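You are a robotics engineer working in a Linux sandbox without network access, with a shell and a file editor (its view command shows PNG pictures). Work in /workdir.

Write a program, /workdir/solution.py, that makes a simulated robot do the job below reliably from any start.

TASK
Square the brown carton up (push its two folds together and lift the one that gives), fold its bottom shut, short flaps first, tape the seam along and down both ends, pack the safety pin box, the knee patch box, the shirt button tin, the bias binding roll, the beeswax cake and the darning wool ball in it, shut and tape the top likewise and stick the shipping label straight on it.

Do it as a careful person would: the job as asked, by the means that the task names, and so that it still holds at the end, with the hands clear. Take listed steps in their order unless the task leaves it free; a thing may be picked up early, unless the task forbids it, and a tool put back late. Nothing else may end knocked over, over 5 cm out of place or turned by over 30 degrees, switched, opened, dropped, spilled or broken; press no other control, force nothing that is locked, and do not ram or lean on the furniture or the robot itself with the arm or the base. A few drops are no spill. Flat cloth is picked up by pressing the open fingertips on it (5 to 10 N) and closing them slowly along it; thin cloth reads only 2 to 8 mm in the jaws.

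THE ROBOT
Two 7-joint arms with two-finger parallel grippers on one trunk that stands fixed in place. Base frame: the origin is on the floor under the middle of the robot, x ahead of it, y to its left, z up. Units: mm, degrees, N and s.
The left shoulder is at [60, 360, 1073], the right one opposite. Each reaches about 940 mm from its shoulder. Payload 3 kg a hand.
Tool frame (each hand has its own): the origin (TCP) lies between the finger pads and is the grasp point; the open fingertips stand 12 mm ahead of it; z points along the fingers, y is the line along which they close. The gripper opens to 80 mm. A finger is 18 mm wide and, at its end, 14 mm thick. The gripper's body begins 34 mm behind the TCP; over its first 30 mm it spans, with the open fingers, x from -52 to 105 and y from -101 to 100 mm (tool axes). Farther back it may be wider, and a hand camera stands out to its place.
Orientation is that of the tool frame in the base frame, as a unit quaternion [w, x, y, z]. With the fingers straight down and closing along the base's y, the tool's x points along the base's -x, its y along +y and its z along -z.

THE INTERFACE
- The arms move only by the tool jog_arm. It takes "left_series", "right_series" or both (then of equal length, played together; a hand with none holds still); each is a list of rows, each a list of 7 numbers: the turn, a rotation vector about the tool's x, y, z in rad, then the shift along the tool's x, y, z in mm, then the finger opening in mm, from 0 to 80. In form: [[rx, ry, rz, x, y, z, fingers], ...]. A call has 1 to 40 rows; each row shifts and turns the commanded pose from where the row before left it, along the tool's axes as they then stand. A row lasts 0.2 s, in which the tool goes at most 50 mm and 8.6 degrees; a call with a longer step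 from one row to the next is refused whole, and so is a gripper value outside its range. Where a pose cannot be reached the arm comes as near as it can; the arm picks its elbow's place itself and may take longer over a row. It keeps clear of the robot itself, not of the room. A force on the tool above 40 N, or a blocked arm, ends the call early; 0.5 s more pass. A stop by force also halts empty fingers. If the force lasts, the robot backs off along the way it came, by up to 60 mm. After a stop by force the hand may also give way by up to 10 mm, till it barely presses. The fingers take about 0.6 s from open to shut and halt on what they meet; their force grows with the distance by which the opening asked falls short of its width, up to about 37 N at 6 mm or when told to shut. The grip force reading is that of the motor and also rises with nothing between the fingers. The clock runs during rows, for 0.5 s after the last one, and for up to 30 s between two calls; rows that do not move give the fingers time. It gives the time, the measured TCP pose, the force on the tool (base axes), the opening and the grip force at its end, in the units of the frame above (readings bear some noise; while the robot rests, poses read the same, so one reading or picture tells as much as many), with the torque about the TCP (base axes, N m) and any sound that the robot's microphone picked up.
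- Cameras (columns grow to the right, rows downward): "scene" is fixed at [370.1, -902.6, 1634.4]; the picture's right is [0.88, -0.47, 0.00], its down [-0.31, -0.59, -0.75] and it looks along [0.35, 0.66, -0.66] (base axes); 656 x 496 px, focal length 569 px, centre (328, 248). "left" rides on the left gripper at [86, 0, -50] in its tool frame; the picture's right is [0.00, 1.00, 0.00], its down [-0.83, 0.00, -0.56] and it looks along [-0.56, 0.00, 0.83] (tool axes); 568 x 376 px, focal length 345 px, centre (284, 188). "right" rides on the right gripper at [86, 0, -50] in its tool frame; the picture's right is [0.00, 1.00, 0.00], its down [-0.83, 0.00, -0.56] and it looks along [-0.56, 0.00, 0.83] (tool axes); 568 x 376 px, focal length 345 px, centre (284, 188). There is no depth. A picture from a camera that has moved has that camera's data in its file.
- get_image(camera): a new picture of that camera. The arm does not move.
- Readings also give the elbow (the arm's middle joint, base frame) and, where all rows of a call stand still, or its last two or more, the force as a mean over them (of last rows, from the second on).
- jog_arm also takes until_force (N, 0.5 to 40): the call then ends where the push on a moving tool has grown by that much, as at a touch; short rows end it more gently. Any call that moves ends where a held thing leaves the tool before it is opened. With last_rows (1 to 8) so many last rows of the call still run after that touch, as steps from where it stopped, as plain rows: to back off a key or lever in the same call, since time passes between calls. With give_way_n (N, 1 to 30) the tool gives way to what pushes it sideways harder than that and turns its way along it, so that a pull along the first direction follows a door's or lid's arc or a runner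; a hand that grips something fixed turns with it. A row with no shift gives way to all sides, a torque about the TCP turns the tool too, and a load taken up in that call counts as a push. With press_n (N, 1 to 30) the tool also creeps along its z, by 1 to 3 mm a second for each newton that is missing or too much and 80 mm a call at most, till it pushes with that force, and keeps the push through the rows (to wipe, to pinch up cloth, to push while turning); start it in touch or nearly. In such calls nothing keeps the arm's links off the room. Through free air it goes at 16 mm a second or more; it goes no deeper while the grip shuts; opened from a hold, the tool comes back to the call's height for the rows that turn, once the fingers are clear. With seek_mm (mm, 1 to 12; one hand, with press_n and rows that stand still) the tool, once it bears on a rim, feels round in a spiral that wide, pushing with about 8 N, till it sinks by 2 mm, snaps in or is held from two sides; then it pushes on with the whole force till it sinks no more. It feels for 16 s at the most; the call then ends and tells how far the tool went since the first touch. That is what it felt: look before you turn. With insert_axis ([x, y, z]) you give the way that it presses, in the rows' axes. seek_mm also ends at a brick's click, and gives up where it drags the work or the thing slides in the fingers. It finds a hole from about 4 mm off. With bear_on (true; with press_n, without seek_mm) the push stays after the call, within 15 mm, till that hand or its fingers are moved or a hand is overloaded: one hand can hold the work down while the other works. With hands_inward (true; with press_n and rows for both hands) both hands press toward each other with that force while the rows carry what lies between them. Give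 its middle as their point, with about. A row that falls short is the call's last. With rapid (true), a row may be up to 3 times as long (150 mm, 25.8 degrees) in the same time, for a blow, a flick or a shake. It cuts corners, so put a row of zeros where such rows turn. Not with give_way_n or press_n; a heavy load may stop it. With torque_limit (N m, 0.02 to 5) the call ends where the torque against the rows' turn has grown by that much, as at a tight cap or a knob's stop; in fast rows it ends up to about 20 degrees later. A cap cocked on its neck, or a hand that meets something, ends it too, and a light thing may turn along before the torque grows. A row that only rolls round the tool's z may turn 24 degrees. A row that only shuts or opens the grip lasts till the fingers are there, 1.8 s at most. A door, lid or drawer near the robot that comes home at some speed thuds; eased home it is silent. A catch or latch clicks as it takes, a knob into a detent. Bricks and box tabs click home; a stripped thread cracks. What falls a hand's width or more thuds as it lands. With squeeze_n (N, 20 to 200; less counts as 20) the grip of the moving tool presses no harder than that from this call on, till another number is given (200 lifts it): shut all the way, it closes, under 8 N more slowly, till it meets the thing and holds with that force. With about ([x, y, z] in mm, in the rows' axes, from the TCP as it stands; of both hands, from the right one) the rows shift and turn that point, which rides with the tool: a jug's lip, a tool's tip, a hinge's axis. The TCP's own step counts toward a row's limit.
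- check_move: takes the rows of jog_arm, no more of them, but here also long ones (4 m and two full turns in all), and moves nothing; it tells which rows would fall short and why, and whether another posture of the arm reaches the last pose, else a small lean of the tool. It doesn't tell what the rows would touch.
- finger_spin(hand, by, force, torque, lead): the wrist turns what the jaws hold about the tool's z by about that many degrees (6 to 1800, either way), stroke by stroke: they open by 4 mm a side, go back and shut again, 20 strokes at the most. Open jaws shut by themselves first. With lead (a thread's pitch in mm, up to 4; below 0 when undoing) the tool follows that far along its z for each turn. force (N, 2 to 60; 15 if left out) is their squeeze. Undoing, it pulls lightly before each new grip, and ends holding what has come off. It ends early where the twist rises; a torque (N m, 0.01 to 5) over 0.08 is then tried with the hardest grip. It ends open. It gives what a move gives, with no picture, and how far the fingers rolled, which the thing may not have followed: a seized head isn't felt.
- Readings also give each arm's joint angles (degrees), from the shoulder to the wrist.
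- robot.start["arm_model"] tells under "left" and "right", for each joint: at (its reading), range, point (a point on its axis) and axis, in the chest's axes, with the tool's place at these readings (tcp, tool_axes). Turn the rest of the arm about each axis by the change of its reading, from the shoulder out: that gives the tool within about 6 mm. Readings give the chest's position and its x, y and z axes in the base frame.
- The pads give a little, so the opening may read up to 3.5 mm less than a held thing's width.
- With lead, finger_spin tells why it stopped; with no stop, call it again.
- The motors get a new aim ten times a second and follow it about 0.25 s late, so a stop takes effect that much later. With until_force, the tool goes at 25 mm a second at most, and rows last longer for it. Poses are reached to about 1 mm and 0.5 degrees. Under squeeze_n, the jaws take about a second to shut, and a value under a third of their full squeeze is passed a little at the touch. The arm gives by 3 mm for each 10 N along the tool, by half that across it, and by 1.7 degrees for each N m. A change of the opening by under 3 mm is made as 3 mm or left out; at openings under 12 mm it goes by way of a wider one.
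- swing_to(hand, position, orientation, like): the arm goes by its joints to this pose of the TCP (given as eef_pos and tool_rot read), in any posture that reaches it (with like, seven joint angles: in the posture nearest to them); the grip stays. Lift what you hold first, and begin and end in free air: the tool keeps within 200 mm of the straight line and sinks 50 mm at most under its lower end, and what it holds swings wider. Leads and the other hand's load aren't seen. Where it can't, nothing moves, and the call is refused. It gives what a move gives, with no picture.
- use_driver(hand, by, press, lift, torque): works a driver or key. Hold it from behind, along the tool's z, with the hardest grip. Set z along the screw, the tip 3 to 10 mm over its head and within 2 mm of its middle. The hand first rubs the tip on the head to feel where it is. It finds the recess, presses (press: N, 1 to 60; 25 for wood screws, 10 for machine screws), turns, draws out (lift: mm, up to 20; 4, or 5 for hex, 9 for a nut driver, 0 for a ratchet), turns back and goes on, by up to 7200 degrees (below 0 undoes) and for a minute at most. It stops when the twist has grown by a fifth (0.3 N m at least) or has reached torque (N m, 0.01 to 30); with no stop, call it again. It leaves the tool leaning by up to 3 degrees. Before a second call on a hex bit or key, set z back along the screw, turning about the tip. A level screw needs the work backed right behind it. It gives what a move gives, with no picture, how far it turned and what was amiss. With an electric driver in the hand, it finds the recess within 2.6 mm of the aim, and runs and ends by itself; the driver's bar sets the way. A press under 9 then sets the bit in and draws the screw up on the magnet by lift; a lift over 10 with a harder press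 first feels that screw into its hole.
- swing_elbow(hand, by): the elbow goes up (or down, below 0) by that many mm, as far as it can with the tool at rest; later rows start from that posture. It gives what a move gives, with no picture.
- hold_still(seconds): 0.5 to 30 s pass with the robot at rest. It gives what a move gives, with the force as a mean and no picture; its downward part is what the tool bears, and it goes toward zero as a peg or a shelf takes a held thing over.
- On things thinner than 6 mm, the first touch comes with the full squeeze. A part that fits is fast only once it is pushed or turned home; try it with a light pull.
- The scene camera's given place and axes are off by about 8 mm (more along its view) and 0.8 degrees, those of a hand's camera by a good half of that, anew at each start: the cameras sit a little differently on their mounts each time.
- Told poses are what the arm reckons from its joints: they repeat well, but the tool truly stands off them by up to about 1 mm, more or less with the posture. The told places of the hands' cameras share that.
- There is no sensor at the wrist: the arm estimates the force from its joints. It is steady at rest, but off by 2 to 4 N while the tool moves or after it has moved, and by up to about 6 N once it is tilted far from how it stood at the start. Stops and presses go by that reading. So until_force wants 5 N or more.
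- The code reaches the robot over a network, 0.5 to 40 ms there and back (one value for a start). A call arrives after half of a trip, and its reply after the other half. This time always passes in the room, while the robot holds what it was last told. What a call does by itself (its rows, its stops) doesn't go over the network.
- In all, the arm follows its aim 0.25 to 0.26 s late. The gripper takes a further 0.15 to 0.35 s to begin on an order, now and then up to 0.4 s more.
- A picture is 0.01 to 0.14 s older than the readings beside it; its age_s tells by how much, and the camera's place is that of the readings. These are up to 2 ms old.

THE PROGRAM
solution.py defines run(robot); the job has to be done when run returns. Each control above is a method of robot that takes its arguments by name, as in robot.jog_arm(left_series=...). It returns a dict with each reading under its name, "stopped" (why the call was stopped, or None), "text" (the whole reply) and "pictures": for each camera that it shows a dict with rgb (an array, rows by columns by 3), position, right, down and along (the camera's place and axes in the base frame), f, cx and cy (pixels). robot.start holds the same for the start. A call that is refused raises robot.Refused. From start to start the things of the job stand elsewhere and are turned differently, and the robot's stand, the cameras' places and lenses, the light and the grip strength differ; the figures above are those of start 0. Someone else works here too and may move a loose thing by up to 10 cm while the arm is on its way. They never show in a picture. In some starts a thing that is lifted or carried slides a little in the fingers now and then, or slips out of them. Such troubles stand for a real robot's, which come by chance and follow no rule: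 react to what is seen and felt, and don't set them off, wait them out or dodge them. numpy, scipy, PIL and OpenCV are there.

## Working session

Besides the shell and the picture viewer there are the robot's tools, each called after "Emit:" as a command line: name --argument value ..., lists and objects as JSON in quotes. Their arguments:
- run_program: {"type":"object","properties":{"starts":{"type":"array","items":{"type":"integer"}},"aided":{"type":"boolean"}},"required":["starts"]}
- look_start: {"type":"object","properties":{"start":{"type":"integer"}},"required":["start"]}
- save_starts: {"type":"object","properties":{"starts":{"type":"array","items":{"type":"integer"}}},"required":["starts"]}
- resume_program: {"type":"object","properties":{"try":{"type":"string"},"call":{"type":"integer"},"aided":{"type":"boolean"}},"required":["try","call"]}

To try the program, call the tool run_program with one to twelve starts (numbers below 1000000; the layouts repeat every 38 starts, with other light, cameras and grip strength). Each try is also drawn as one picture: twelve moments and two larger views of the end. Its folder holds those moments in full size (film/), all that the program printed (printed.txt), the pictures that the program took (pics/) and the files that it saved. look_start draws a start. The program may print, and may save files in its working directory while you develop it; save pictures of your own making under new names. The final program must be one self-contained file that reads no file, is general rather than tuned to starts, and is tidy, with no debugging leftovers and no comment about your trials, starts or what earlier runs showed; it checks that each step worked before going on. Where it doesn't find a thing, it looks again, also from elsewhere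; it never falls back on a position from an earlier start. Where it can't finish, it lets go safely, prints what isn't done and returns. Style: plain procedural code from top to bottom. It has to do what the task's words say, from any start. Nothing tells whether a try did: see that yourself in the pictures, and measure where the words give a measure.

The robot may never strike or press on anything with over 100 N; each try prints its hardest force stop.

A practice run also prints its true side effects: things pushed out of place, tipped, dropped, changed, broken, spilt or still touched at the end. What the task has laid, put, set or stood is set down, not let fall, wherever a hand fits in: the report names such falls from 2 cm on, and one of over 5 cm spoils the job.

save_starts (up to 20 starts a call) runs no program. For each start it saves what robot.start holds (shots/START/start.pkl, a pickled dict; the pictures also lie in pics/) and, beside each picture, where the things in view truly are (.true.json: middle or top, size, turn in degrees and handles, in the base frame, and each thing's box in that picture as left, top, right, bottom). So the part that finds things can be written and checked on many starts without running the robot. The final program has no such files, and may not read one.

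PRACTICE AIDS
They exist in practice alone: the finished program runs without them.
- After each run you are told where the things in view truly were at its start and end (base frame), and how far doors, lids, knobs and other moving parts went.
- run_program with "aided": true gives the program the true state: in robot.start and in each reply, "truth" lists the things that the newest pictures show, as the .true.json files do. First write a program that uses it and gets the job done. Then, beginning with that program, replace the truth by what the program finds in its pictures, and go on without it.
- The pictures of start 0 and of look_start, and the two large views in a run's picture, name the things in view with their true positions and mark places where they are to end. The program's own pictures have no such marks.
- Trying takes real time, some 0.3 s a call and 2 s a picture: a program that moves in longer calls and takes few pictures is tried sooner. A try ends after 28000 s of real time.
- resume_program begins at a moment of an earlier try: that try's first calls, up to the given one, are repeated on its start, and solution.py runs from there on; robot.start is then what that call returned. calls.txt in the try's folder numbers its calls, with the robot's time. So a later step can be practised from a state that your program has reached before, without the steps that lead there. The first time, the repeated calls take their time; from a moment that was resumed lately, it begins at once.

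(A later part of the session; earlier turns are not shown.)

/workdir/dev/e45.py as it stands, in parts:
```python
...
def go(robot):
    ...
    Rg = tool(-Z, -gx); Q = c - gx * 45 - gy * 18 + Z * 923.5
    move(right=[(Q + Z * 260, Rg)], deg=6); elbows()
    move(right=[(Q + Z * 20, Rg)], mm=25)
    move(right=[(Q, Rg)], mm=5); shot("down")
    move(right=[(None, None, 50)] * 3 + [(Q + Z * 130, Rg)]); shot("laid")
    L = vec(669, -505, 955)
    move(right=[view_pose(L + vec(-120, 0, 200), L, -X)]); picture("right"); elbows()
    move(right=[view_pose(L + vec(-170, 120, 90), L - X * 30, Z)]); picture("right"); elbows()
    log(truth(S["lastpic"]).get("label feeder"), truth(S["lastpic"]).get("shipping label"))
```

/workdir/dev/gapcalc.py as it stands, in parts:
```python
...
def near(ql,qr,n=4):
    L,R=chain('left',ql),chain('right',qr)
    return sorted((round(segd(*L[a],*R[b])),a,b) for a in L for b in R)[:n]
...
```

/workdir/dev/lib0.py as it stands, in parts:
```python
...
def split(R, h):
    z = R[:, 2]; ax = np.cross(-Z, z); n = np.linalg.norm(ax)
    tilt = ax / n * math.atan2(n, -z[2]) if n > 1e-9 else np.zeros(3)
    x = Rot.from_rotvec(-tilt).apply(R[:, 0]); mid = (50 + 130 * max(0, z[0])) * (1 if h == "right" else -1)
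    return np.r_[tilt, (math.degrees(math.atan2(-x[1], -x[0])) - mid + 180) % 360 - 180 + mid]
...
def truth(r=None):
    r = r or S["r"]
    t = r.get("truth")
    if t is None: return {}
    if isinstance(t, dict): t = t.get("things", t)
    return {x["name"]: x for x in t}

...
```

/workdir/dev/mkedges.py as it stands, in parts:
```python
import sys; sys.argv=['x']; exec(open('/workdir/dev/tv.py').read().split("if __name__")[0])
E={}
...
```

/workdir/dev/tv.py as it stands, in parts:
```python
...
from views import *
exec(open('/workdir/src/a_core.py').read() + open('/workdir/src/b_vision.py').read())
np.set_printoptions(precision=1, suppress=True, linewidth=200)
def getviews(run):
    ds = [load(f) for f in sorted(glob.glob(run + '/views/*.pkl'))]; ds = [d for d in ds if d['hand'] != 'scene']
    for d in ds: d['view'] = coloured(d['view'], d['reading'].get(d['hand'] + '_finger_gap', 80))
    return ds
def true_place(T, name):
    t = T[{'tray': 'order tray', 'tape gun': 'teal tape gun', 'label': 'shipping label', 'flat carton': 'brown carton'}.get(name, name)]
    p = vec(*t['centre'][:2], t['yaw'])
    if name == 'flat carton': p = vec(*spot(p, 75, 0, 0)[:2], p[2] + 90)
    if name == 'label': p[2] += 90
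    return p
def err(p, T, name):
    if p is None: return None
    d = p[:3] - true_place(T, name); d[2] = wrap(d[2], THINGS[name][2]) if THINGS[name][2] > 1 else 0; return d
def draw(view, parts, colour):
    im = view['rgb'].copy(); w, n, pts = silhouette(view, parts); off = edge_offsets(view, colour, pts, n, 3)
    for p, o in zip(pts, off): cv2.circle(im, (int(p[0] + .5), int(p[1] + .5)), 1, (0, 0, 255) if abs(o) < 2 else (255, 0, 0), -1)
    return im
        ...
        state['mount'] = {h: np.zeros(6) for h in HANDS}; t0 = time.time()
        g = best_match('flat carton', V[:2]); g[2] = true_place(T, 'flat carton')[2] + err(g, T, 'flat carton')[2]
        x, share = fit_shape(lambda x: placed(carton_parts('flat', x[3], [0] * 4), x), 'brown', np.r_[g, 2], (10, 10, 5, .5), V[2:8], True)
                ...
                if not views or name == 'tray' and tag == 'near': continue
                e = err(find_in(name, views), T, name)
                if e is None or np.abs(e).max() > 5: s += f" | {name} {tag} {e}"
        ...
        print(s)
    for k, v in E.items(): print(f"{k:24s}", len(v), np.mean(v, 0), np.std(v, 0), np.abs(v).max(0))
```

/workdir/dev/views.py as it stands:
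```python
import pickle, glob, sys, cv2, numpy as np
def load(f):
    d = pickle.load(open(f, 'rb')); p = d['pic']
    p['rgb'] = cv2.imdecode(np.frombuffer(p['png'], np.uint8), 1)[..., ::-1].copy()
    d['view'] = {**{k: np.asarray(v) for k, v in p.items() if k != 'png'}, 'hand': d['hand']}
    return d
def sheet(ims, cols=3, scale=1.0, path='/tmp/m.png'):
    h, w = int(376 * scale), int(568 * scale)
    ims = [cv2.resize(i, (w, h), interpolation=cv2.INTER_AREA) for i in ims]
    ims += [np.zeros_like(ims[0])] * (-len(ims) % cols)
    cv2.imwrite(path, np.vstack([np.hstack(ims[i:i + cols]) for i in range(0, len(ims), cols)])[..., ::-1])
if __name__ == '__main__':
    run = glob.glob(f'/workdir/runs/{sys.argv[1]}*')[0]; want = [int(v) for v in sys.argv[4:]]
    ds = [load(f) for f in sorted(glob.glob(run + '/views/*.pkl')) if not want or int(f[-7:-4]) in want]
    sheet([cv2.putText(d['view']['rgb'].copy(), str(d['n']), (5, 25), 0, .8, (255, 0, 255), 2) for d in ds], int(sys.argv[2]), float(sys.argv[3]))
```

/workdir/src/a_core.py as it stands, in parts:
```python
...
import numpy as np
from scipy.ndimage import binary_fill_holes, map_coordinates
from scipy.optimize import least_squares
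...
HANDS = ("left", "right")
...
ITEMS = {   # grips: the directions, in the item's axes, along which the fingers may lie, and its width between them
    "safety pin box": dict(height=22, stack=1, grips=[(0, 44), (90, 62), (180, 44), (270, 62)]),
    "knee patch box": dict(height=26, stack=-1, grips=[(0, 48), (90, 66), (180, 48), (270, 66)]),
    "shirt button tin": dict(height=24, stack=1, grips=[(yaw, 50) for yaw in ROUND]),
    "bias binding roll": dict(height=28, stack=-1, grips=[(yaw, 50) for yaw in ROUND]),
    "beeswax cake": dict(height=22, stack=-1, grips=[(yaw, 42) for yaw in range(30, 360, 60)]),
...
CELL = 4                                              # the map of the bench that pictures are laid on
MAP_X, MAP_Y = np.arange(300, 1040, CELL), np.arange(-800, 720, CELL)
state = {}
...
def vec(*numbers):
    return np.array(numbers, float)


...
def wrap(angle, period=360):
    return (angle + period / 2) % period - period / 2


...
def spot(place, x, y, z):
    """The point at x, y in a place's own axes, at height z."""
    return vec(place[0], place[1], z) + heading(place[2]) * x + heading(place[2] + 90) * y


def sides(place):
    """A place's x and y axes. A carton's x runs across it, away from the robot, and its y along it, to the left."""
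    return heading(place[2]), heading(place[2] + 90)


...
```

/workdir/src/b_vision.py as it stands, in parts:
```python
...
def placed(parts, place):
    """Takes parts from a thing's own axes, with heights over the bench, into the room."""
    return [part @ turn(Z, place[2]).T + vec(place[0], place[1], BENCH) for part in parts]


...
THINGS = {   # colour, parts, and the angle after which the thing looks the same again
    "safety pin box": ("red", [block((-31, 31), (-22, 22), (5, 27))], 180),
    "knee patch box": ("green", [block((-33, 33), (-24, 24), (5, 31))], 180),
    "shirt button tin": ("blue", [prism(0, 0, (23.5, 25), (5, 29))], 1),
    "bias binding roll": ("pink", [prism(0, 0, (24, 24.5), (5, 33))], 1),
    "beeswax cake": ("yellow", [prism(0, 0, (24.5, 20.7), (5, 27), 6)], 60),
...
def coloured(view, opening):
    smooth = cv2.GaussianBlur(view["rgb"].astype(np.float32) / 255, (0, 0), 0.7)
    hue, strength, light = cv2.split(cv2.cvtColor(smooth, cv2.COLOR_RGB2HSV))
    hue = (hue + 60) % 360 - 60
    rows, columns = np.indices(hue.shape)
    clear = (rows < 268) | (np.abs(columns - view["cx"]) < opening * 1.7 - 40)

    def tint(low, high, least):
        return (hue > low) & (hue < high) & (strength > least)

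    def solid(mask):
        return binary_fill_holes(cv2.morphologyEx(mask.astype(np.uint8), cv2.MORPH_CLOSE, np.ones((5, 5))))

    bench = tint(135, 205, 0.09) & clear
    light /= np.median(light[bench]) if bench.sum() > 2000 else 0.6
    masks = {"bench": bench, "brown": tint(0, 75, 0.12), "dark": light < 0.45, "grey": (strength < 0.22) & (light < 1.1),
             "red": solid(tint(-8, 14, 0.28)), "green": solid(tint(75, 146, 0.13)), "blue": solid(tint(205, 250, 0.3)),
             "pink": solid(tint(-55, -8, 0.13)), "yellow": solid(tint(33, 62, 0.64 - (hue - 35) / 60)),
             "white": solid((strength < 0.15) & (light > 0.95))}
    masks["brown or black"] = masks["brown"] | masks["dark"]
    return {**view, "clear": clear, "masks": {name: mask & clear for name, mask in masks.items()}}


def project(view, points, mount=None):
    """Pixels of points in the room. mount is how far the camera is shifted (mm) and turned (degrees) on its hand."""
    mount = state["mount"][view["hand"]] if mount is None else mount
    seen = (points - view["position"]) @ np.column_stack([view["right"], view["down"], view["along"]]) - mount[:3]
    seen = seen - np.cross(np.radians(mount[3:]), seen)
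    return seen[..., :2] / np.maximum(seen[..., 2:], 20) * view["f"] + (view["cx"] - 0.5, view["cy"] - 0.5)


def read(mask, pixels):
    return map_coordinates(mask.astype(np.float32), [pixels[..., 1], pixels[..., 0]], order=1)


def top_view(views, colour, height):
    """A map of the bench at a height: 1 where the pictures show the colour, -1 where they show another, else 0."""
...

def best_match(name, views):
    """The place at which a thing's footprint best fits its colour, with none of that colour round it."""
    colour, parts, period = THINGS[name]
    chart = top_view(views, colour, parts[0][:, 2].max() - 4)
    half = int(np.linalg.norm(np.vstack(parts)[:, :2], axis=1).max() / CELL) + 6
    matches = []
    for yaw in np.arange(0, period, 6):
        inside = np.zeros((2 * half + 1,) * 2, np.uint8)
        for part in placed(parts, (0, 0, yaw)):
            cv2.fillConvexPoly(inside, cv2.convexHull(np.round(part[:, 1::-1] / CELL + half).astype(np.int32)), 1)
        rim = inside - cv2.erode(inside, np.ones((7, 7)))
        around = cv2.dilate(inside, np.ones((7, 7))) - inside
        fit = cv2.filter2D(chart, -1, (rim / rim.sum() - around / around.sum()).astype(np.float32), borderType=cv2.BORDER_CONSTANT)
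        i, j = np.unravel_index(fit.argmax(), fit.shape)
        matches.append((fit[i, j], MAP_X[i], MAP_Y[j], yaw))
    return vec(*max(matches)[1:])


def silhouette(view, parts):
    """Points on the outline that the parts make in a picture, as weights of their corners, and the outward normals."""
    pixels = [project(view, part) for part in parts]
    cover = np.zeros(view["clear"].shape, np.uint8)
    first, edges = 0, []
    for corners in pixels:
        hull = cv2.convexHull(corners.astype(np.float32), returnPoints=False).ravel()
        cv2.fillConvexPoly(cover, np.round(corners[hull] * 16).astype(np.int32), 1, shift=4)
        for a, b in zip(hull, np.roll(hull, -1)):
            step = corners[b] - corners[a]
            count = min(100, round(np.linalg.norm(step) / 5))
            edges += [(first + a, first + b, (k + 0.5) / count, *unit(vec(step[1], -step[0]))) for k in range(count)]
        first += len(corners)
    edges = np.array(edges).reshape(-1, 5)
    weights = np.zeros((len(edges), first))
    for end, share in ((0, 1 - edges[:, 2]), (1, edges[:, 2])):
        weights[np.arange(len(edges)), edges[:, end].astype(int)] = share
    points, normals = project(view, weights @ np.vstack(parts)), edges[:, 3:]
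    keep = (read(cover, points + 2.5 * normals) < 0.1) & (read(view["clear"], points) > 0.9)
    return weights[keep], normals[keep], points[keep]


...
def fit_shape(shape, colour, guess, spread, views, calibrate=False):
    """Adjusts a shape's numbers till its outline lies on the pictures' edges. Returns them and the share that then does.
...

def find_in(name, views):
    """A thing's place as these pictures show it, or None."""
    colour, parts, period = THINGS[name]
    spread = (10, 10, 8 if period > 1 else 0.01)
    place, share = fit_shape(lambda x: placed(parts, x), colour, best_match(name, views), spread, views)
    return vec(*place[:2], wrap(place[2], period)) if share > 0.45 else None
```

View /tmp/m.png

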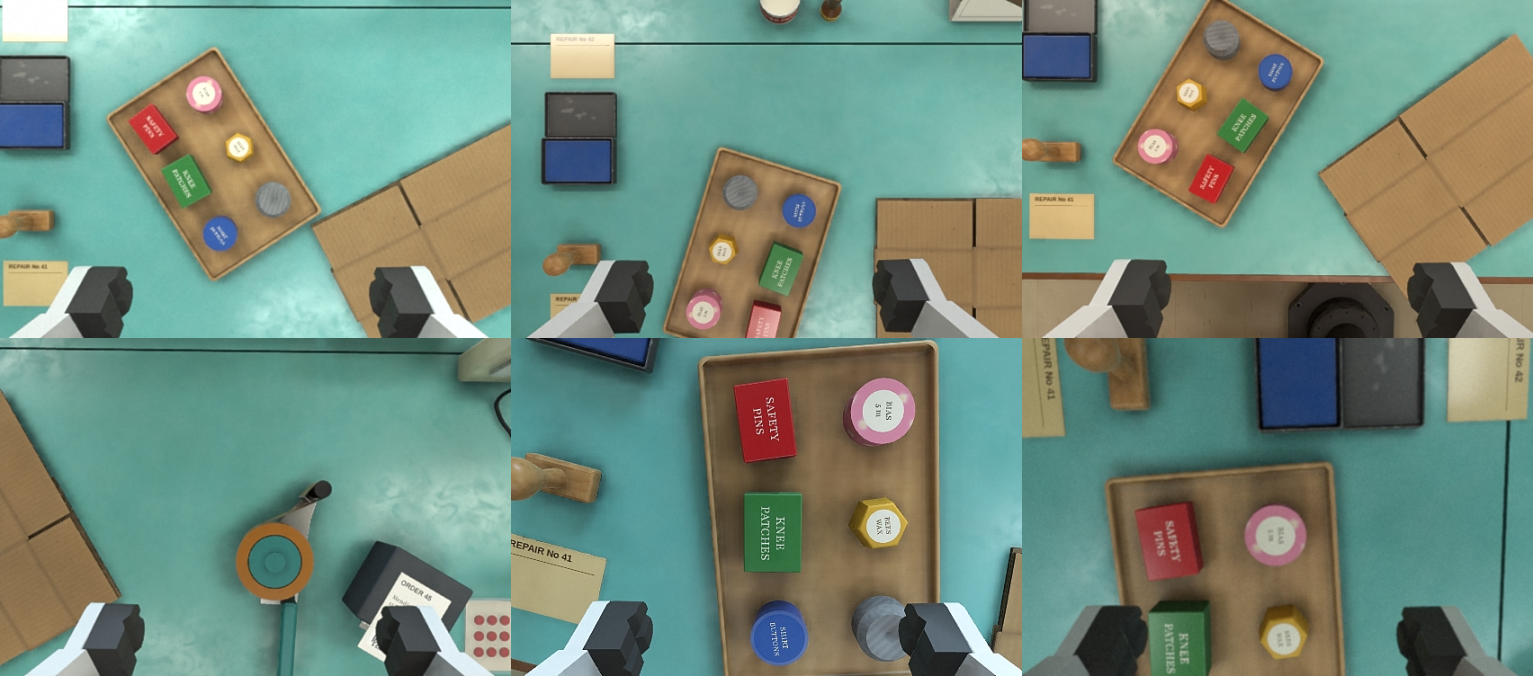

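```bash
cd /workdir && export OMP_NUM_THREADS=1 && python3 - <<'EOF'
p='src/b_vision.py'; s=open(p).read()
a=s.index('def best_match'); b=s.index('def silhouette')
s=s[:a]+'''def likely_places(name, views, near, within):
    """Three places near a point at which a thing's footprint fits its colour, with none of that colour round it."""
    colour, parts, period = THINGS[name]
    chart = top_view(views, colour, parts[0][:, 2].max() - 4)
    half = int(np.linalg.norm(np.vstack(parts)[:, :2], axis=1).max() / CELL) + 6
    yaws, fits = np.arange(0, period, 6), []
    for yaw in yaws:
        inside = np.zeros((2 * half + 1,) * 2, np.uint8)
        for part in placed(parts, (0, 0, yaw)):
            cv2.fillConvexPoly(inside, cv2.convexHull(np.round(part[:, 1::-1] / CELL + half).astype(np.int32)), 1)
        rim = inside - cv2.erode(inside, np.ones((7, 7)))
        around = cv2.dilate(inside, np.ones((7, 7))) - inside
        pattern = (rim / rim.sum() - around / around.sum()).astype(np.float32)
        fits.append(cv2.filter2D(chart, -1, pattern, borderType=cv2.BORDER_CONSTANT))
    best, places = np.max(fits, axis=0), []
    best[np.hypot(MAP_X[:, None] - near[0], MAP_Y - near[1]) > within] = -9
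    for _ in range(3):
        i, j = np.unravel_index(best.argmax(), best.shape)
        places.append(vec(MAP_X[i], MAP_Y[j], yaws[np.argmax([fit[i, j] for fit in fits])]))
        best[np.hypot(MAP_X[:, None] - MAP_X[i], MAP_Y - MAP_Y[j]) < 35] = -9
    return places


'''+s[b:]
a=s.index('def find_in')
s=s[:a]+'''def find_in(name, views, near, within):
    """A thing's place near a point as these pictures show it, or None."""
    colour, parts, period = THINGS[name]
    fits = [fit_shape(lambda x: placed(parts, x), colour, guess, (10, 10, 8 if period > 1 else 0.01), views)
            for guess in likely_places(name, views, near, within)]
    place, share = max(fits, key=lambda fit: fit[1])
    state["share"] = sorted([round(float(fit[1]), 2) for fit in fits])[::-1]
    return vec(*place[:2], wrap(place[2], period)) if share > 0.55 else None
'''
s=s.replace('"pink": solid(tint(-55, -8, 0.13))','"pink": solid(tint(-55, 10, 0.13) & (strength < 0.55))')
open(p,'w').write(s)
p='dev/tv.py'; s=open(p).read()
s=s.replace("g = best_match('flat carton', V[:2])","g = likely_places('flat carton', V[:2], (640, -50), 400)[0]")
s=s.replace("e = err(find_in(name, views), T, name)","tp = true_place(T, 'tray' if tag == 'far' and name in ITEMS else name); e = err(find_in(name, views, tp, 130 if tag == 'near' else 220), T, name); SH.setdefault(name + ' ' + tag, []).append(state['share'][:2] if e is not None and np.abs(e[:2]).max() < 5 else [-state['share'][0], 0])")
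s=s.replace("    E = {}","    E = {}; SH = {}").replace("np.abs(v).max(0))","np.abs(v).max(0), *[f'{a:.2f}/{b:.2f}' for a, b in sorted(SH.get(k, []))[:4]], 'second', max([b for a, b in SH.get(k, [(0, 0)])]))")
open(p,'w').write(s)
EOF
python3 dev/tv.py '06[56]_*' 2>&1 | tail -40
```

```text
_start0 flat [ 0.3 -1.  -0.6] 1.5 0.93 0.8s
_start1 flat [ 0.2 -0.3  0.4] 2.2 0.97 0.7s
start10 flat [-1.4 -0.6 -0.3] 2.3 0.96 0.7s | beeswax cake far [-0.8 -0.5  6. ] | darning wool ball near None
start11 flat [-0.7 -0.4  0.4] 2.1 0.96 0.7s | label far [   9.1 -151.9   -0.3]
start12 flat [ 0.3 -0.3  0.5] 2.0 0.79 0.8s
start13 flat [ 0.6 -0.3  0.1] 1.8 0.87 0.7s | knee patch box far None | darning wool ball near None
_start2 flat [ 0.3  0.4 -0.1] 2.1 0.96 0.7s | beeswax cake far [ 0.5 -0.5  6.7]
_start3 flat [-0.1  0.8  0.2] 2.1 0.92 0.6s | darning wool ball near None
_start4 flat [-0.4  0.4 -0.5] 2.1 0.93 0.7s | darning wool ball near None
_start5 flat [-0.2 -0.7 -0.2] 1.8 0.81 0.7s | beeswax cake far [ 0.4 -0.3  6.9] | darning wool ball near None
_start6 flat [-0.8 -0.5  0.1] 2.0 0.89 0.7s | darning wool ball near None
_start7 flat [0.1 0.5 0.1] 2.5 0.94 0.7s | beeswax cake far [ 0.3  0.7 -5.3]
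_start8 flat [ 0.6  0.4 -0.3] 2.0 0.87 0.7s
_start9 flat [-1.6 -0.1 -0.2] 1.8 0.98 0.7s | label far None
flat                     14 [-0.2 -0.1 -0. ] [0.7 0.5 0.3] [1.6 1.  0.6] second 0
safety pin box far       14 [ 0.  -0.2  0.1] [0.8 0.9 0.6] [1.3 1.9 1.6] 1.00/0.32 1.00/0.36 1.00/1.00 1.00/1.00 second 1.0
knee patch box far       13 [ 0.2 -0.2 -0. ] [0.9 0.9 0.4] [2.  2.1 0.9] -0.50/0.00 1.00/1.00 1.00/1.00 1.00/1.00 second 1.0
shirt button tin far     14 [ 0.3 -0.   0. ] [1.3 1.  0. ] [3.4 2.6 0. ] 0.95/0.29 1.00/0.00 1.00/0.00 1.00/0.00 second 0.33
bias binding roll far    14 [ 0.2 -0.   0. ] [0.6 0.8 0. ] [1.3 1.6 0. ] 0.85/0.19 1.00/0.12 1.00/0.12 1.00/0.12 second 0.65
beeswax cake far         10 [ 0.4 -0.2 -0.6] [1.  0.9 3.3] [1.9 2.  5. ] 0.79/0.00 0.95/0.00 1.00/0.00 1.00/0.00 second 0.0
darning wool ball far    14 [ 0.6 -0.1  0. ] [0.8 0.8 0. ] [2.  1.7 0. ] 0.96/0.44 1.00/0.00 1.00/0.00 1.00/0.00 second 0.44
tray far                 14 [-0.4 -0.3 -0. ] [1.  0.8 0.4] [2.2 1.6 0.7] 0.96/0.61 0.97/0.58 0.97/0.97 0.98/0.97 second 1.0
tape gun far             14 [-0.2  1.  -0.1] [1.  1.1 0.9] [1.8 2.2 1.8] 0.61/0.48 0.61/0.49 0.65/0.32 0.68/0.49 second 0.61
label far                12 [ 0.3 -0.1 -0.1] [0.6 0.7 0.3] [1.5 1.6 0.9] -0.98/0.00 -0.09/0.00 0.90/0.90 0.92/0.92 second 0.97
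safety pin box near      12 [ 0.4 -0.2  0.1] [0.3 1.  0.4] [1.2 2.4 0.9] 0.96/0.36 0.97/0.41 0.97/0.43 0.97/0.48 second 0.97
knee patch box near      12 [ 0.6 -0.2  0.1] [0.5 1.1 0.4] [1.5 2.6 0.7] 1.00/0.26 1.00/0.27 1.00/0.29 1.00/0.33 second 1.0
shirt button tin near    12 [ 0.3 -0.1  0. ] [0.6 0.9 0. ] [1.2 1.8 0. ] 0.77/0.00 0.81/0.00 0.81/0.00 0.89/0.00 second 0.0
bias binding roll near   12 [0.5 0.1 0. ] [0.6 0.9 0. ] [1.3 2.3 0. ] 0.97/0.10 0.97/0.17 0.98/0.09 0.98/0.10 second 0.24
beeswax cake near        12 [ 0.7 -0.  -0.5] [0.6 0.8 1. ] [1.3 2.1 2.5] 0.92/0.00 0.96/0.06 1.00/0.00 1.00/0.00 second 0.06
tape gun near            12 [ 0.1  0.8 -0.4] [0.7 0.7 0.3] [1.4 2.7 0.8] 0.66/0.38 0.66/0.41 0.72/0.44 0.72/0.52 second 0.52
label near               12 [ 0.1 -0.3  0.2] [0.6 0.5 0.3] [1.3 1.  0.8] 0.98/0.40 0.98/0.43 0.99/0.44 1.00/0.42 second 1.0
darning wool ball near   6 [ 1.2 -0.1  0. ] [0.9 0.9 0. ] [1.9 1.4 0. ] -0.50/0.00 -0.45/0.00 -0.45/0.00 -0.20/0.00 second 0.3
```

```bash
cd /workdir && export OMP_NUM_THREADS=1 && python3 - <<'EOF'
import sys; sys.argv=['x']; sys.path.insert(0,'/workdir/dev')
exec(open('/workdir/dev/tv.py').read().split("if __name__")[0])
ims=[]; state['mount'] = {h: np.zeros(6) for h in HANDS}
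for s,k,name in ((11,0,'label'),(11,9,'label'),(4,0,'tape gun'),(4,8,'tape gun'),(8,8,'tape gun'),(13,1,'knee patch box')):
    run=f'/workdir/runs/066_start{s}'; T=pickle.load(open(run+'/truth.pkl','rb')); v=getviews(run)[k]['view']
    p=find_in(name,[v],true_place(T,name),220); print(state['share'])
    if p is None: p=true_place(T,name)
    ims.append(draw(v,placed(THINGS[name][1],p),THINGS[name][0]))
sheet(ims,3,0.9)
EOF
```

```text
[0.97, 0.95, 0.72]
[0.99, 0.99, 0.44]
[0.62, 0.45, 0.41]
[0.73, 0.43, 0.04]
[0.79, 0.48, 0.36]
[0.49, 0.42, 0.39]
```

View /tmp/m.png

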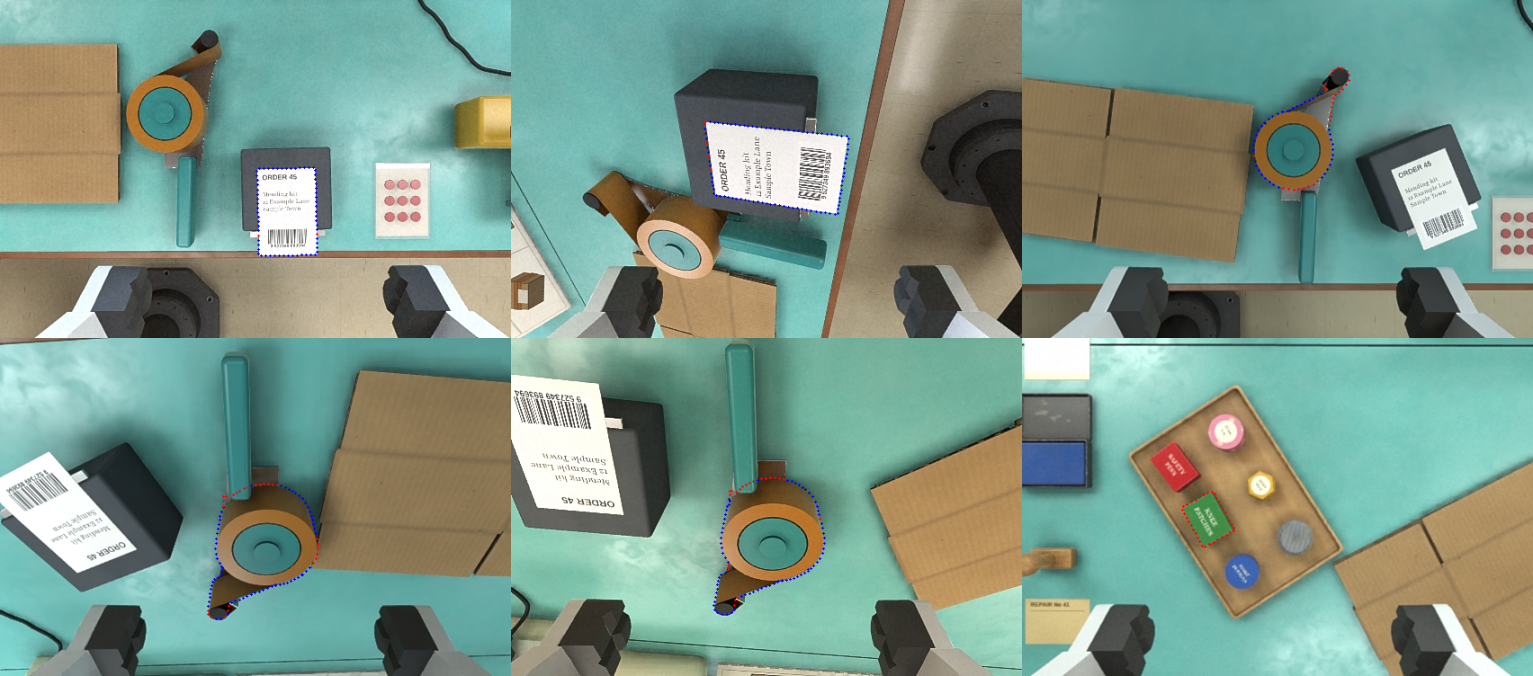

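```bash
cd /workdir && export OMP_NUM_THREADS=1 && python3 - <<'EOF'
p='src/b_vision.py'; s=open(p).read()
a=s.index('    bench = tint(135'); b=s.index('def project')
s=s[:a]+'''    bench = tint(135, 205, 0.09) & clear
    bench_hue, bench_light = (np.median(hue[bench]), np.median(light[bench])) if bench.sum() > 2000 else (170, 0.6)
    light /= bench_light
    brown, dark, white = tint(0, 75, 0.12), (light < 0.45) & clear, solid((strength < 0.15) & (light > 0.95))
    by_feeder = binary_dilation(binary_erosion(dark, iterations=3), iterations=7)
    masks = {"bench": bench, "brown": brown, "dark": dark, "brown or black": brown | dark,
             "red": solid(tint(-8, 14, 0.28)), "pink": solid(tint(-55, 10, 0.13) & (strength < 0.55)),
             "green": solid(tint(75, bench_hue - 25, 0.13)), "blue": solid(tint(205, 250, 0.3)),
             "yellow": solid(tint(33, 62, 0.64 - (hue - 35) / 60)), "grey": (strength < 0.22) & (light < 1.1),
             "white": binary_propagation(white & by_feeder, mask=white)}
    return {**view, "clear": clear, "masks": {name: mask & clear for name, mask in masks.items()}}


'''+s[b:]
open(p,'w').write(s)
p='src/a_core.py'; s=open(p).read()
s=s.replace("from scipy.ndimage import binary_fill_holes, map_coordinates","from scipy.ndimage import binary_dilation, binary_erosion, binary_fill_holes, binary_propagation, map_coordinates")
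open(p,'w').write(s)
EOF
cat dev/mkedges.py; python3 dev/tv.py '06[56]_*' 2>&1 | grep -v "flat.*s$" | cut -c1-170; python3 - <<'EOF'
import sys; sys.argv=['x']; sys.path.insert(0,'/workdir/dev')
exec(open('/workdir/dev/tv.py').read().split("if __name__")[0])
state['mount'] = {h: np.zeros(6) for h in HANDS}; E={}
for run in sorted(glob.glob('/workdir/runs/06[56]_*')):
    V=[d['view'] for d in getviews(run)][:8]
    ch=top_view(V,'bench',0); fr=(ch>0).sum(1)/np.maximum((ch!=0).sum(1),60)
    e=MAP_X[len(fr)-np.argmax(np.convolve(fr[::-1],np.ones(3)/3,'same')[60:]<0.12)-60]; e2=MAP_X[np.argmax(fr>0.4)]
    E[int(run.split('start')[1])]=int(e2); print(run[-8:], e, e2, fr[(MAP_X<e2-10)].max() if e2>320 else None, fr[(MAP_X>e2+6)&(MAP_X<e2+50)].min())
pickle.dump(E,open('dev/edges.pkl','wb'))
EOF
```

```text
import sys; sys.argv=['x']; exec(open('/workdir/dev/tv.py').read().split("if __name__")[0])
E={}
for run in sorted(glob.glob('/workdir/runs/06[5-8]_*')):
    V=[d['view'] for d in getviews(run)]; state['mount']={h:np.zeros(6) for h in HANDS}
    E[int(run.split('start')[1])]=int(MAP_X[np.argmax((top_view(V[:8], "bench", 0) > 0).sum(axis=1) > 25)])
print(E); pickle.dump(E,open('/workdir/dev/edges.pkl','wb'))
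_start0 flat [ 0.3 -1.  -0.6] 1.5 0.93 0.8s | label far None
_start1 flat [ 0.2 -0.3  0.4] 2.2 0.97 0.8s | label far None
start10 flat [-1.4 -0.6 -0.3] 2.3 0.96 0.8s | beeswax cake far [-0.8 -0.5  6. ] | darning wool ball near None | label far None
start11 flat [-0.7 -0.4  0.4] 2.1 0.96 0.8s | label far None | label near None
start12 flat [ 0.3 -0.3  0.5] 2.0 0.79 0.7s | label far None
start13 flat [ 0.6 -0.3  0.1] 1.8 0.87 0.7s | knee patch box far None | darning wool ball near None | label far None
_start2 flat [ 0.3  0.4 -0.1] 2.1 0.96 0.7s | beeswax cake far [ 0.5 -0.5  6.7] | label far None
_start3 flat [-0.1  0.8  0.2] 2.1 0.92 0.8s | darning wool ball near None | label near None
_start4 flat [-0.4  0.4 -0.5] 2.1 0.93 0.7s | darning wool ball near None | label far None
_start5 flat [-0.2 -0.7 -0.2] 1.8 0.81 0.7s | beeswax cake far [ 0.4 -0.3  6.9] | darning wool ball near None | label far None
_start6 flat [-0.8 -0.5  0.1] 2.0 0.89 0.7s | darning wool ball near None | label far None
_start7 flat [0.1 0.5 0.1] 2.5 0.94 0.8s | beeswax cake far [ 0.3  0.7 -5.3] | label far None
_start8 flat [ 0.6  0.4 -0.3] 2.0 0.87 0.8s | label far None
_start9 flat [-1.6 -0.1 -0.2] 1.8 0.98 0.8s | label far None | label near None
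flat                     14 [-0.2 -0.1 -0. ] [0.7 0.5 0.3] [1.6 1.  0.6] second 0
safety pin box far       14 [ 0.  -0.2  0.1] [0.8 0.9 0.6] [1.3 1.9 1.6] 1.00/0.32 1.00/0.36 1.00/1.00 1.00/1.00 second 1.0
knee patch box far       13 [ 0.2 -0.2 -0. ] [0.9 0.9 0.4] [2.  2.1 0.9] -0.50/0.00 1.00/1.00 1.00/1.00 1.00/1.00 second 1.0
shirt button tin far     14 [ 0.3 -0.   0. ] [1.3 1.  0. ] [3.4 2.6 0. ] 0.95/0.29 1.00/0.00 1.00/0.00 1.00/0.00 second 0.33
bias binding roll far    14 [ 0.2 -0.   0. ] [0.6 0.8 0. ] [1.3 1.6 0. ] 0.85/0.19 1.00/0.12 1.00/0.12 1.00/0.12 second 0.65
beeswax cake far         10 [ 0.4 -0.2 -0.6] [1.  0.9 3.3] [1.9 2.  5. ] 0.79/0.00 0.95/0.00 1.00/0.00 1.00/0.00 second 0.0
darning wool ball far    14 [ 0.6 -0.1  0. ] [0.8 0.8 0. ] [2.  1.7 0. ] 0.96/0.44 1.00/0.00 1.00/0.00 1.00/0.00 second 0.44
tray far                 14 [-0.4 -0.3 -0. ] [1.  0.8 0.4] [2.2 1.6 0.7] 0.96/0.61 0.97/0.58 0.97/0.97 0.98/0.97 second 1.0
tape gun far             14 [-0.2  1.  -0.1] [1.  1.1 0.9] [1.8 2.2 1.8] 0.61/0.48 0.61/0.49 0.65/0.32 0.68/0.49 second 0.61
safety pin box near      12 [ 0.4 -0.2  0.1] [0.3 1.  0.4] [1.2 2.4 0.9] 0.96/0.36 0.97/0.41 0.97/0.43 0.97/0.48 second 0.97
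knee patch box near      12 [ 0.6 -0.2  0.1] [0.5 1.1 0.4] [1.5 2.6 0.7] 1.00/0.26 1.00/0.27 1.00/0.29 1.00/0.33 second 1.0
shirt button tin near    12 [ 0.3 -0.1  0. ] [0.6 0.9 0. ] [1.2 1.8 0. ] 0.77/0.00 0.81/0.00 0.81/0.00 0.89/0.00 second 0.0
bias binding roll near   12 [0.5 0.1 0. ] [0.6 0.9 0. ] [1.3 2.3 0. ] 0.97/0.10 0.97/0.17 0.98/0.09 0.98/0.10 second 0.24
beeswax cake near        12 [ 0.7 -0.  -0.5] [0.6 0.8 1. ] [1.3 2.1 2.5] 0.92/0.00 0.96/0.06 1.00/0.00 1.00/0.00 second 0.06
tape gun near            12 [ 0.1  0.8 -0.4] [0.7 0.7 0.3] [1.4 2.7 0.8] 0.66/0.38 0.66/0.41 0.72/0.44 0.72/0.52 second 0.52
label near               9 [ 0.3 -0.2  0.2] [0.5 0.4 0.3] [0.9 0.8 0.8] -0.00/0.00 -0.00/0.00 -0.00/0.00 0.98/0.40 second 1.0
darning wool ball near   6 [ 1.2 -0.1  0. ] [0.9 0.9 0. ] [1.9 1.4 0. ] -0.50/0.00 -0.45/0.00 -0.45/0.00 -0.20/0.00 second 0.3
label far                1 [0.2 0.6 0. ] [0. 0. 0.] [0.2 0.6 0. ] -0.00/0.00 -0.00/0.00 -0.00/0.00 -0.00/0.00 second 0.97
5_start0 532 536 0.03333333333333333 0.79375
5_start1 480 484 0.0 0.851963746223565
_start10 428 432 0.0 0.6204620462046204
_start11 524 532 0.1270358306188925 0.663768115942029
_start12 424 428 0.00641025641025641 0.6470588235294118
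_start13 432 436 0.0 0.7705882352941177
6_start2 384 388 0.0 0.48923076923076925
6_start3 580 312 None 0.0
6_start4 476 480 0.07317073170731707 0.8807339449541285
6_start5 480 484 0.0 0.6875
6_start6 528 532 0.29411764705882354 0.6676136363636364
6_start7 532 536 0.0 0.5993788819875776
6_start8 532 536 0.0 0.7257617728531855
6_start9 376 380 0.0 0.8486842105263158
```

```bash
cd /workdir && export OMP_NUM_THREADS=1 && python3 - <<'EOF'
p='src/b_vision.py'; s=open(p).read()
s=s.replace("binary_dilation(binary_erosion(dark, iterations=3), iterations=7)","binary_dilation(binary_erosion((light < 0.7) & (strength < 0.4) & clear & ~bench, iterations=3), iterations=8)")
open(p,'w').write(s)
EOF
python3 dev/tv.py '06[56]_*' 2>&1 | grep label | cut -c1-170; python3 - <<'EOF'
import sys; sys.argv=['x']; sys.path.insert(0,'/workdir/dev')
exec(open('/workdir/dev/tv.py').read().split("if __name__")[0])
state['mount'] = {h: np.zeros(6) for h in HANDS}; E={}
for run in sorted(glob.glob('/workdir/runs/06[56]_*')):
    V=[d['view'] for d in getviews(run)][:8]
    ch=top_view(V,'bench',0); fr=(ch>0).sum(1)/np.maximum((ch!=0).sum(1),60)
    E[int(run.split('start')[1])]=int(MAP_X[(fr<0.25)&(MAP_X<640)].max(initial=300)+CELL)
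print(E); pickle.dump(E,open('dev/edges.pkl','wb'))
run='/workdir/runs/066_start13'; v=getviews(run)[1]['view']
hsv=cv2.cvtColor(cv2.GaussianBlur(v['rgb'].astype(np.float32)/255,(0,0),.7),cv2.COLOR_RGB2HSV)
print(np.median(hsv[...,0][v['masks']['bench']]))
sheet([v['rgb'], np.dstack([v['masks']['green']*255]*3).astype(np.uint8), np.dstack([v['masks']['bench']*255]*3).astype(np.uint8)],3,.9)
EOF
```

```text
_start0 flat [ 0.3 -1.  -0.6] 1.5 0.93 0.7s | label far None
start12 flat [ 0.3 -0.3  0.5] 2.0 0.79 0.6s | label far None
_start2 flat [ 0.3  0.4 -0.1] 2.1 0.96 0.7s | beeswax cake far [ 0.5 -0.5  6.7] | label far None
_start3 flat [-0.1  0.8  0.2] 2.1 0.92 0.8s | darning wool ball near None | label far None
_start4 flat [-0.4  0.4 -0.5] 2.1 0.93 0.8s | darning wool ball near None | label far None
_start5 flat [-0.2 -0.7 -0.2] 1.8 0.81 0.7s | beeswax cake far [ 0.4 -0.3  6.9] | darning wool ball near None | label far None
_start6 flat [-0.8 -0.5  0.1] 2.0 0.89 0.7s | darning wool ball near None | label far None
_start9 flat [-1.6 -0.1 -0.2] 1.8 0.98 0.8s | label far None
label far                6 [ 0.1 -0.2 -0.2] [0.4 0.4 0.4] [0.8 0.6 0.9] -0.36/0.00 -0.09/0.00 -0.00/0.00 -0.00/0.00 second 0.97
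label near               12 [ 0.1 -0.3  0.2] [0.6 0.5 0.3] [1.3 1.  0.8] 0.98/0.40 0.98/0.43 0.99/0.44 1.00/0.42 second 1.0
{0: 536, 1: 484, 10: 432, 11: 532, 12: 428, 13: 616, 2: 516, 3: 584, 4: 480, 5: 484, 6: 532, 7: 536, 8: 536, 9: 380}
169.71677
```

View /tmp/m.png

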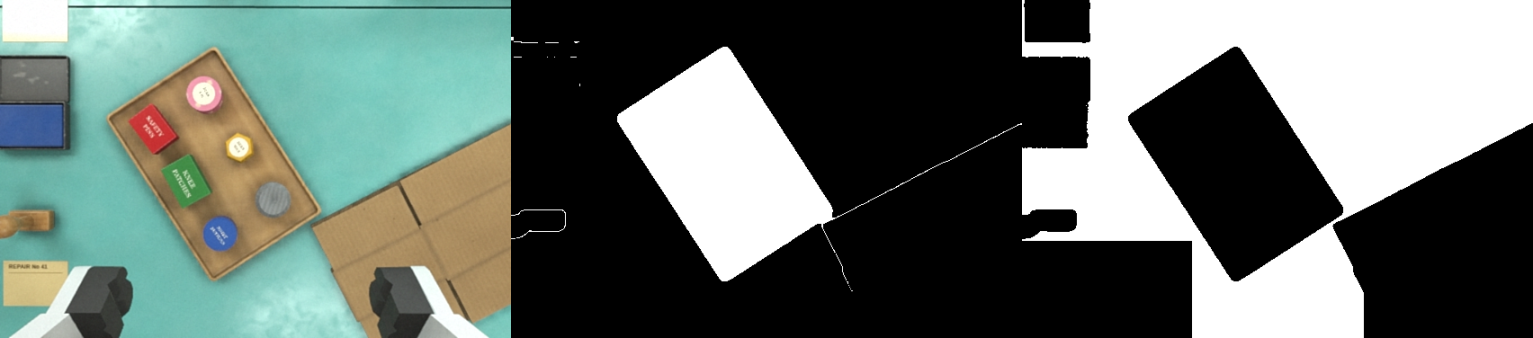

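```bash
cd /workdir && export OMP_NUM_THREADS=1 && python3 - <<'EOF'
import sys; sys.argv=['x']; sys.path.insert(0,'/workdir/dev')
exec(open('/workdir/dev/tv.py').read().split("if __name__")[0])
state['mount'] = {h: np.zeros(6) for h in HANDS}; E={}
for run in sorted(glob.glob('/workdir/runs/06[56]_*')):
    T=pickle.load(open(run+'/truth.pkl','rb')); V=[d['view'] for d in getviews(run)]
    ch=top_view(V[:8],'bench',0); fr=(ch>0).sum(1)/np.maximum((ch!=0).sum(1),60)
    e=MAP_X[np.convolve(fr,np.repeat((1,-1),10),'same')[:90].argmax()]; E[int(run.split('start')[1])]=int(e)
    v=V[0]; hsv=cv2.cvtColor(cv2.GaussianBlur(v['rgb'].astype(np.float32)/255,(0,0),.7),cv2.COLOR_RGB2HSV)
    L=true_place(T,'label'); P=project(v,np.array([spot(L,x,y,955) for x,y in((30,46),(30,-46),(66,0))])).astype(int)
    s=hsv[P[:,1],P[:,0]]; s[:,2]/=np.median(hsv[...,2][v['masks']['bench']]); f=T.get('label feeder')
    print(run[-8:],e,np.array2string(s.ravel(),precision=2), f and (np.array(sides(L))[:,:2]@(np.array(f['centre'][:2])-L[:2]), f['size'], f['yaw']-L[2]))
pickle.dump(E,open('dev/edges.pkl','wb'))
EOF
```

```text
5_start0 536 [201.     0.15   0.5  202.4    0.16   0.51 201.28   0.16   0.49] (array([25.2, -0.1]), [120.0, 118.0, 75.0], np.float64(-90.0))
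5_start1 484 [208.35   0.08   0.54 209.92   0.09   0.54 207.52   0.1    0.52] (array([26. , -0.7]), [120.0, 118.0, 75.0], np.float64(-90.0))
_start10 432 [162.08   0.07   0.49 163.39   0.08   0.5  176.19   0.07   0.46] (array([26.2, -0.1]), [120.0, 118.0, 75.0], np.float64(-90.0))
_start11 532 [211.6    0.1    0.55 223.01   0.06   0.53 208.56   0.1    0.51] (array([26. ,  0.5]), [120.0, 118.0, 75.0], np.float64(-90.0))
_start12 428 [195.14   0.15   0.51 201.21   0.16   0.53 198.07   0.16   0.5 ] (array([26. , -0.2]), [120.0, 118.0, 75.0], np.float64(-90.0))
_start13 436 [194.53   0.07   0.49 200.38   0.07   0.49 205.6    0.07   0.48] (array([26. , -0.7]), [120.0, 118.0, 75.0], np.float64(-90.0))
6_start2 388 [175.12   0.06   0.51  95.37   0.09   0.28 200.42   0.11   0.5 ] (array([26.,  0.]), [120.0, 118.0, 75.0], np.float64(-90.0))
6_start3 584 [201.     0.18   0.55 203.09   0.18   0.58 204.38   0.19   0.56] (array([25.7, -0.7]), [120.0, 118.0, 75.0], np.float64(-90.0))
6_start4 480 [197.56   0.14   0.53 199.64   0.14   0.54 197.69   0.15   0.51] (array([26. ,  0.3]), [120.0, 118.0, 75.0], np.float64(-90.0))
6_start5 484 [191.32   0.1    0.53 197.39   0.11   0.54 201.91   0.12   0.54] (array([26.5,  1. ]), [120.0, 118.0, 75.0], np.float64(-90.0))
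6_start6 532 [203.49   0.11   0.48 202.35   0.14   0.48 198.83   0.12   0.46] (array([26. ,  0.1]), [120.0, 118.0, 75.0], np.float64(-90.0))
6_start7 536 [ 88.66   0.06   0.47 101.08   0.05   0.51 101.97   0.06   0.48] (array([26.,  0.]), [120.0, 118.0, 75.0], np.float64(-90.0))
6_start8 536 [48.02  0.06  0.47 61.87  0.05  0.48 66.79  0.05  0.47] (array([25. , -0.4]), [120.0, 118.0, 75.0], np.float64(-90.0))
6_start9 380 [180.73   0.05   0.51 187.52   0.07   0.5  192.13   0.07   0.5 ] (array([26.4,  0.2]), [120.0, 118.0, 75.0], np.float64(-90.0))
```

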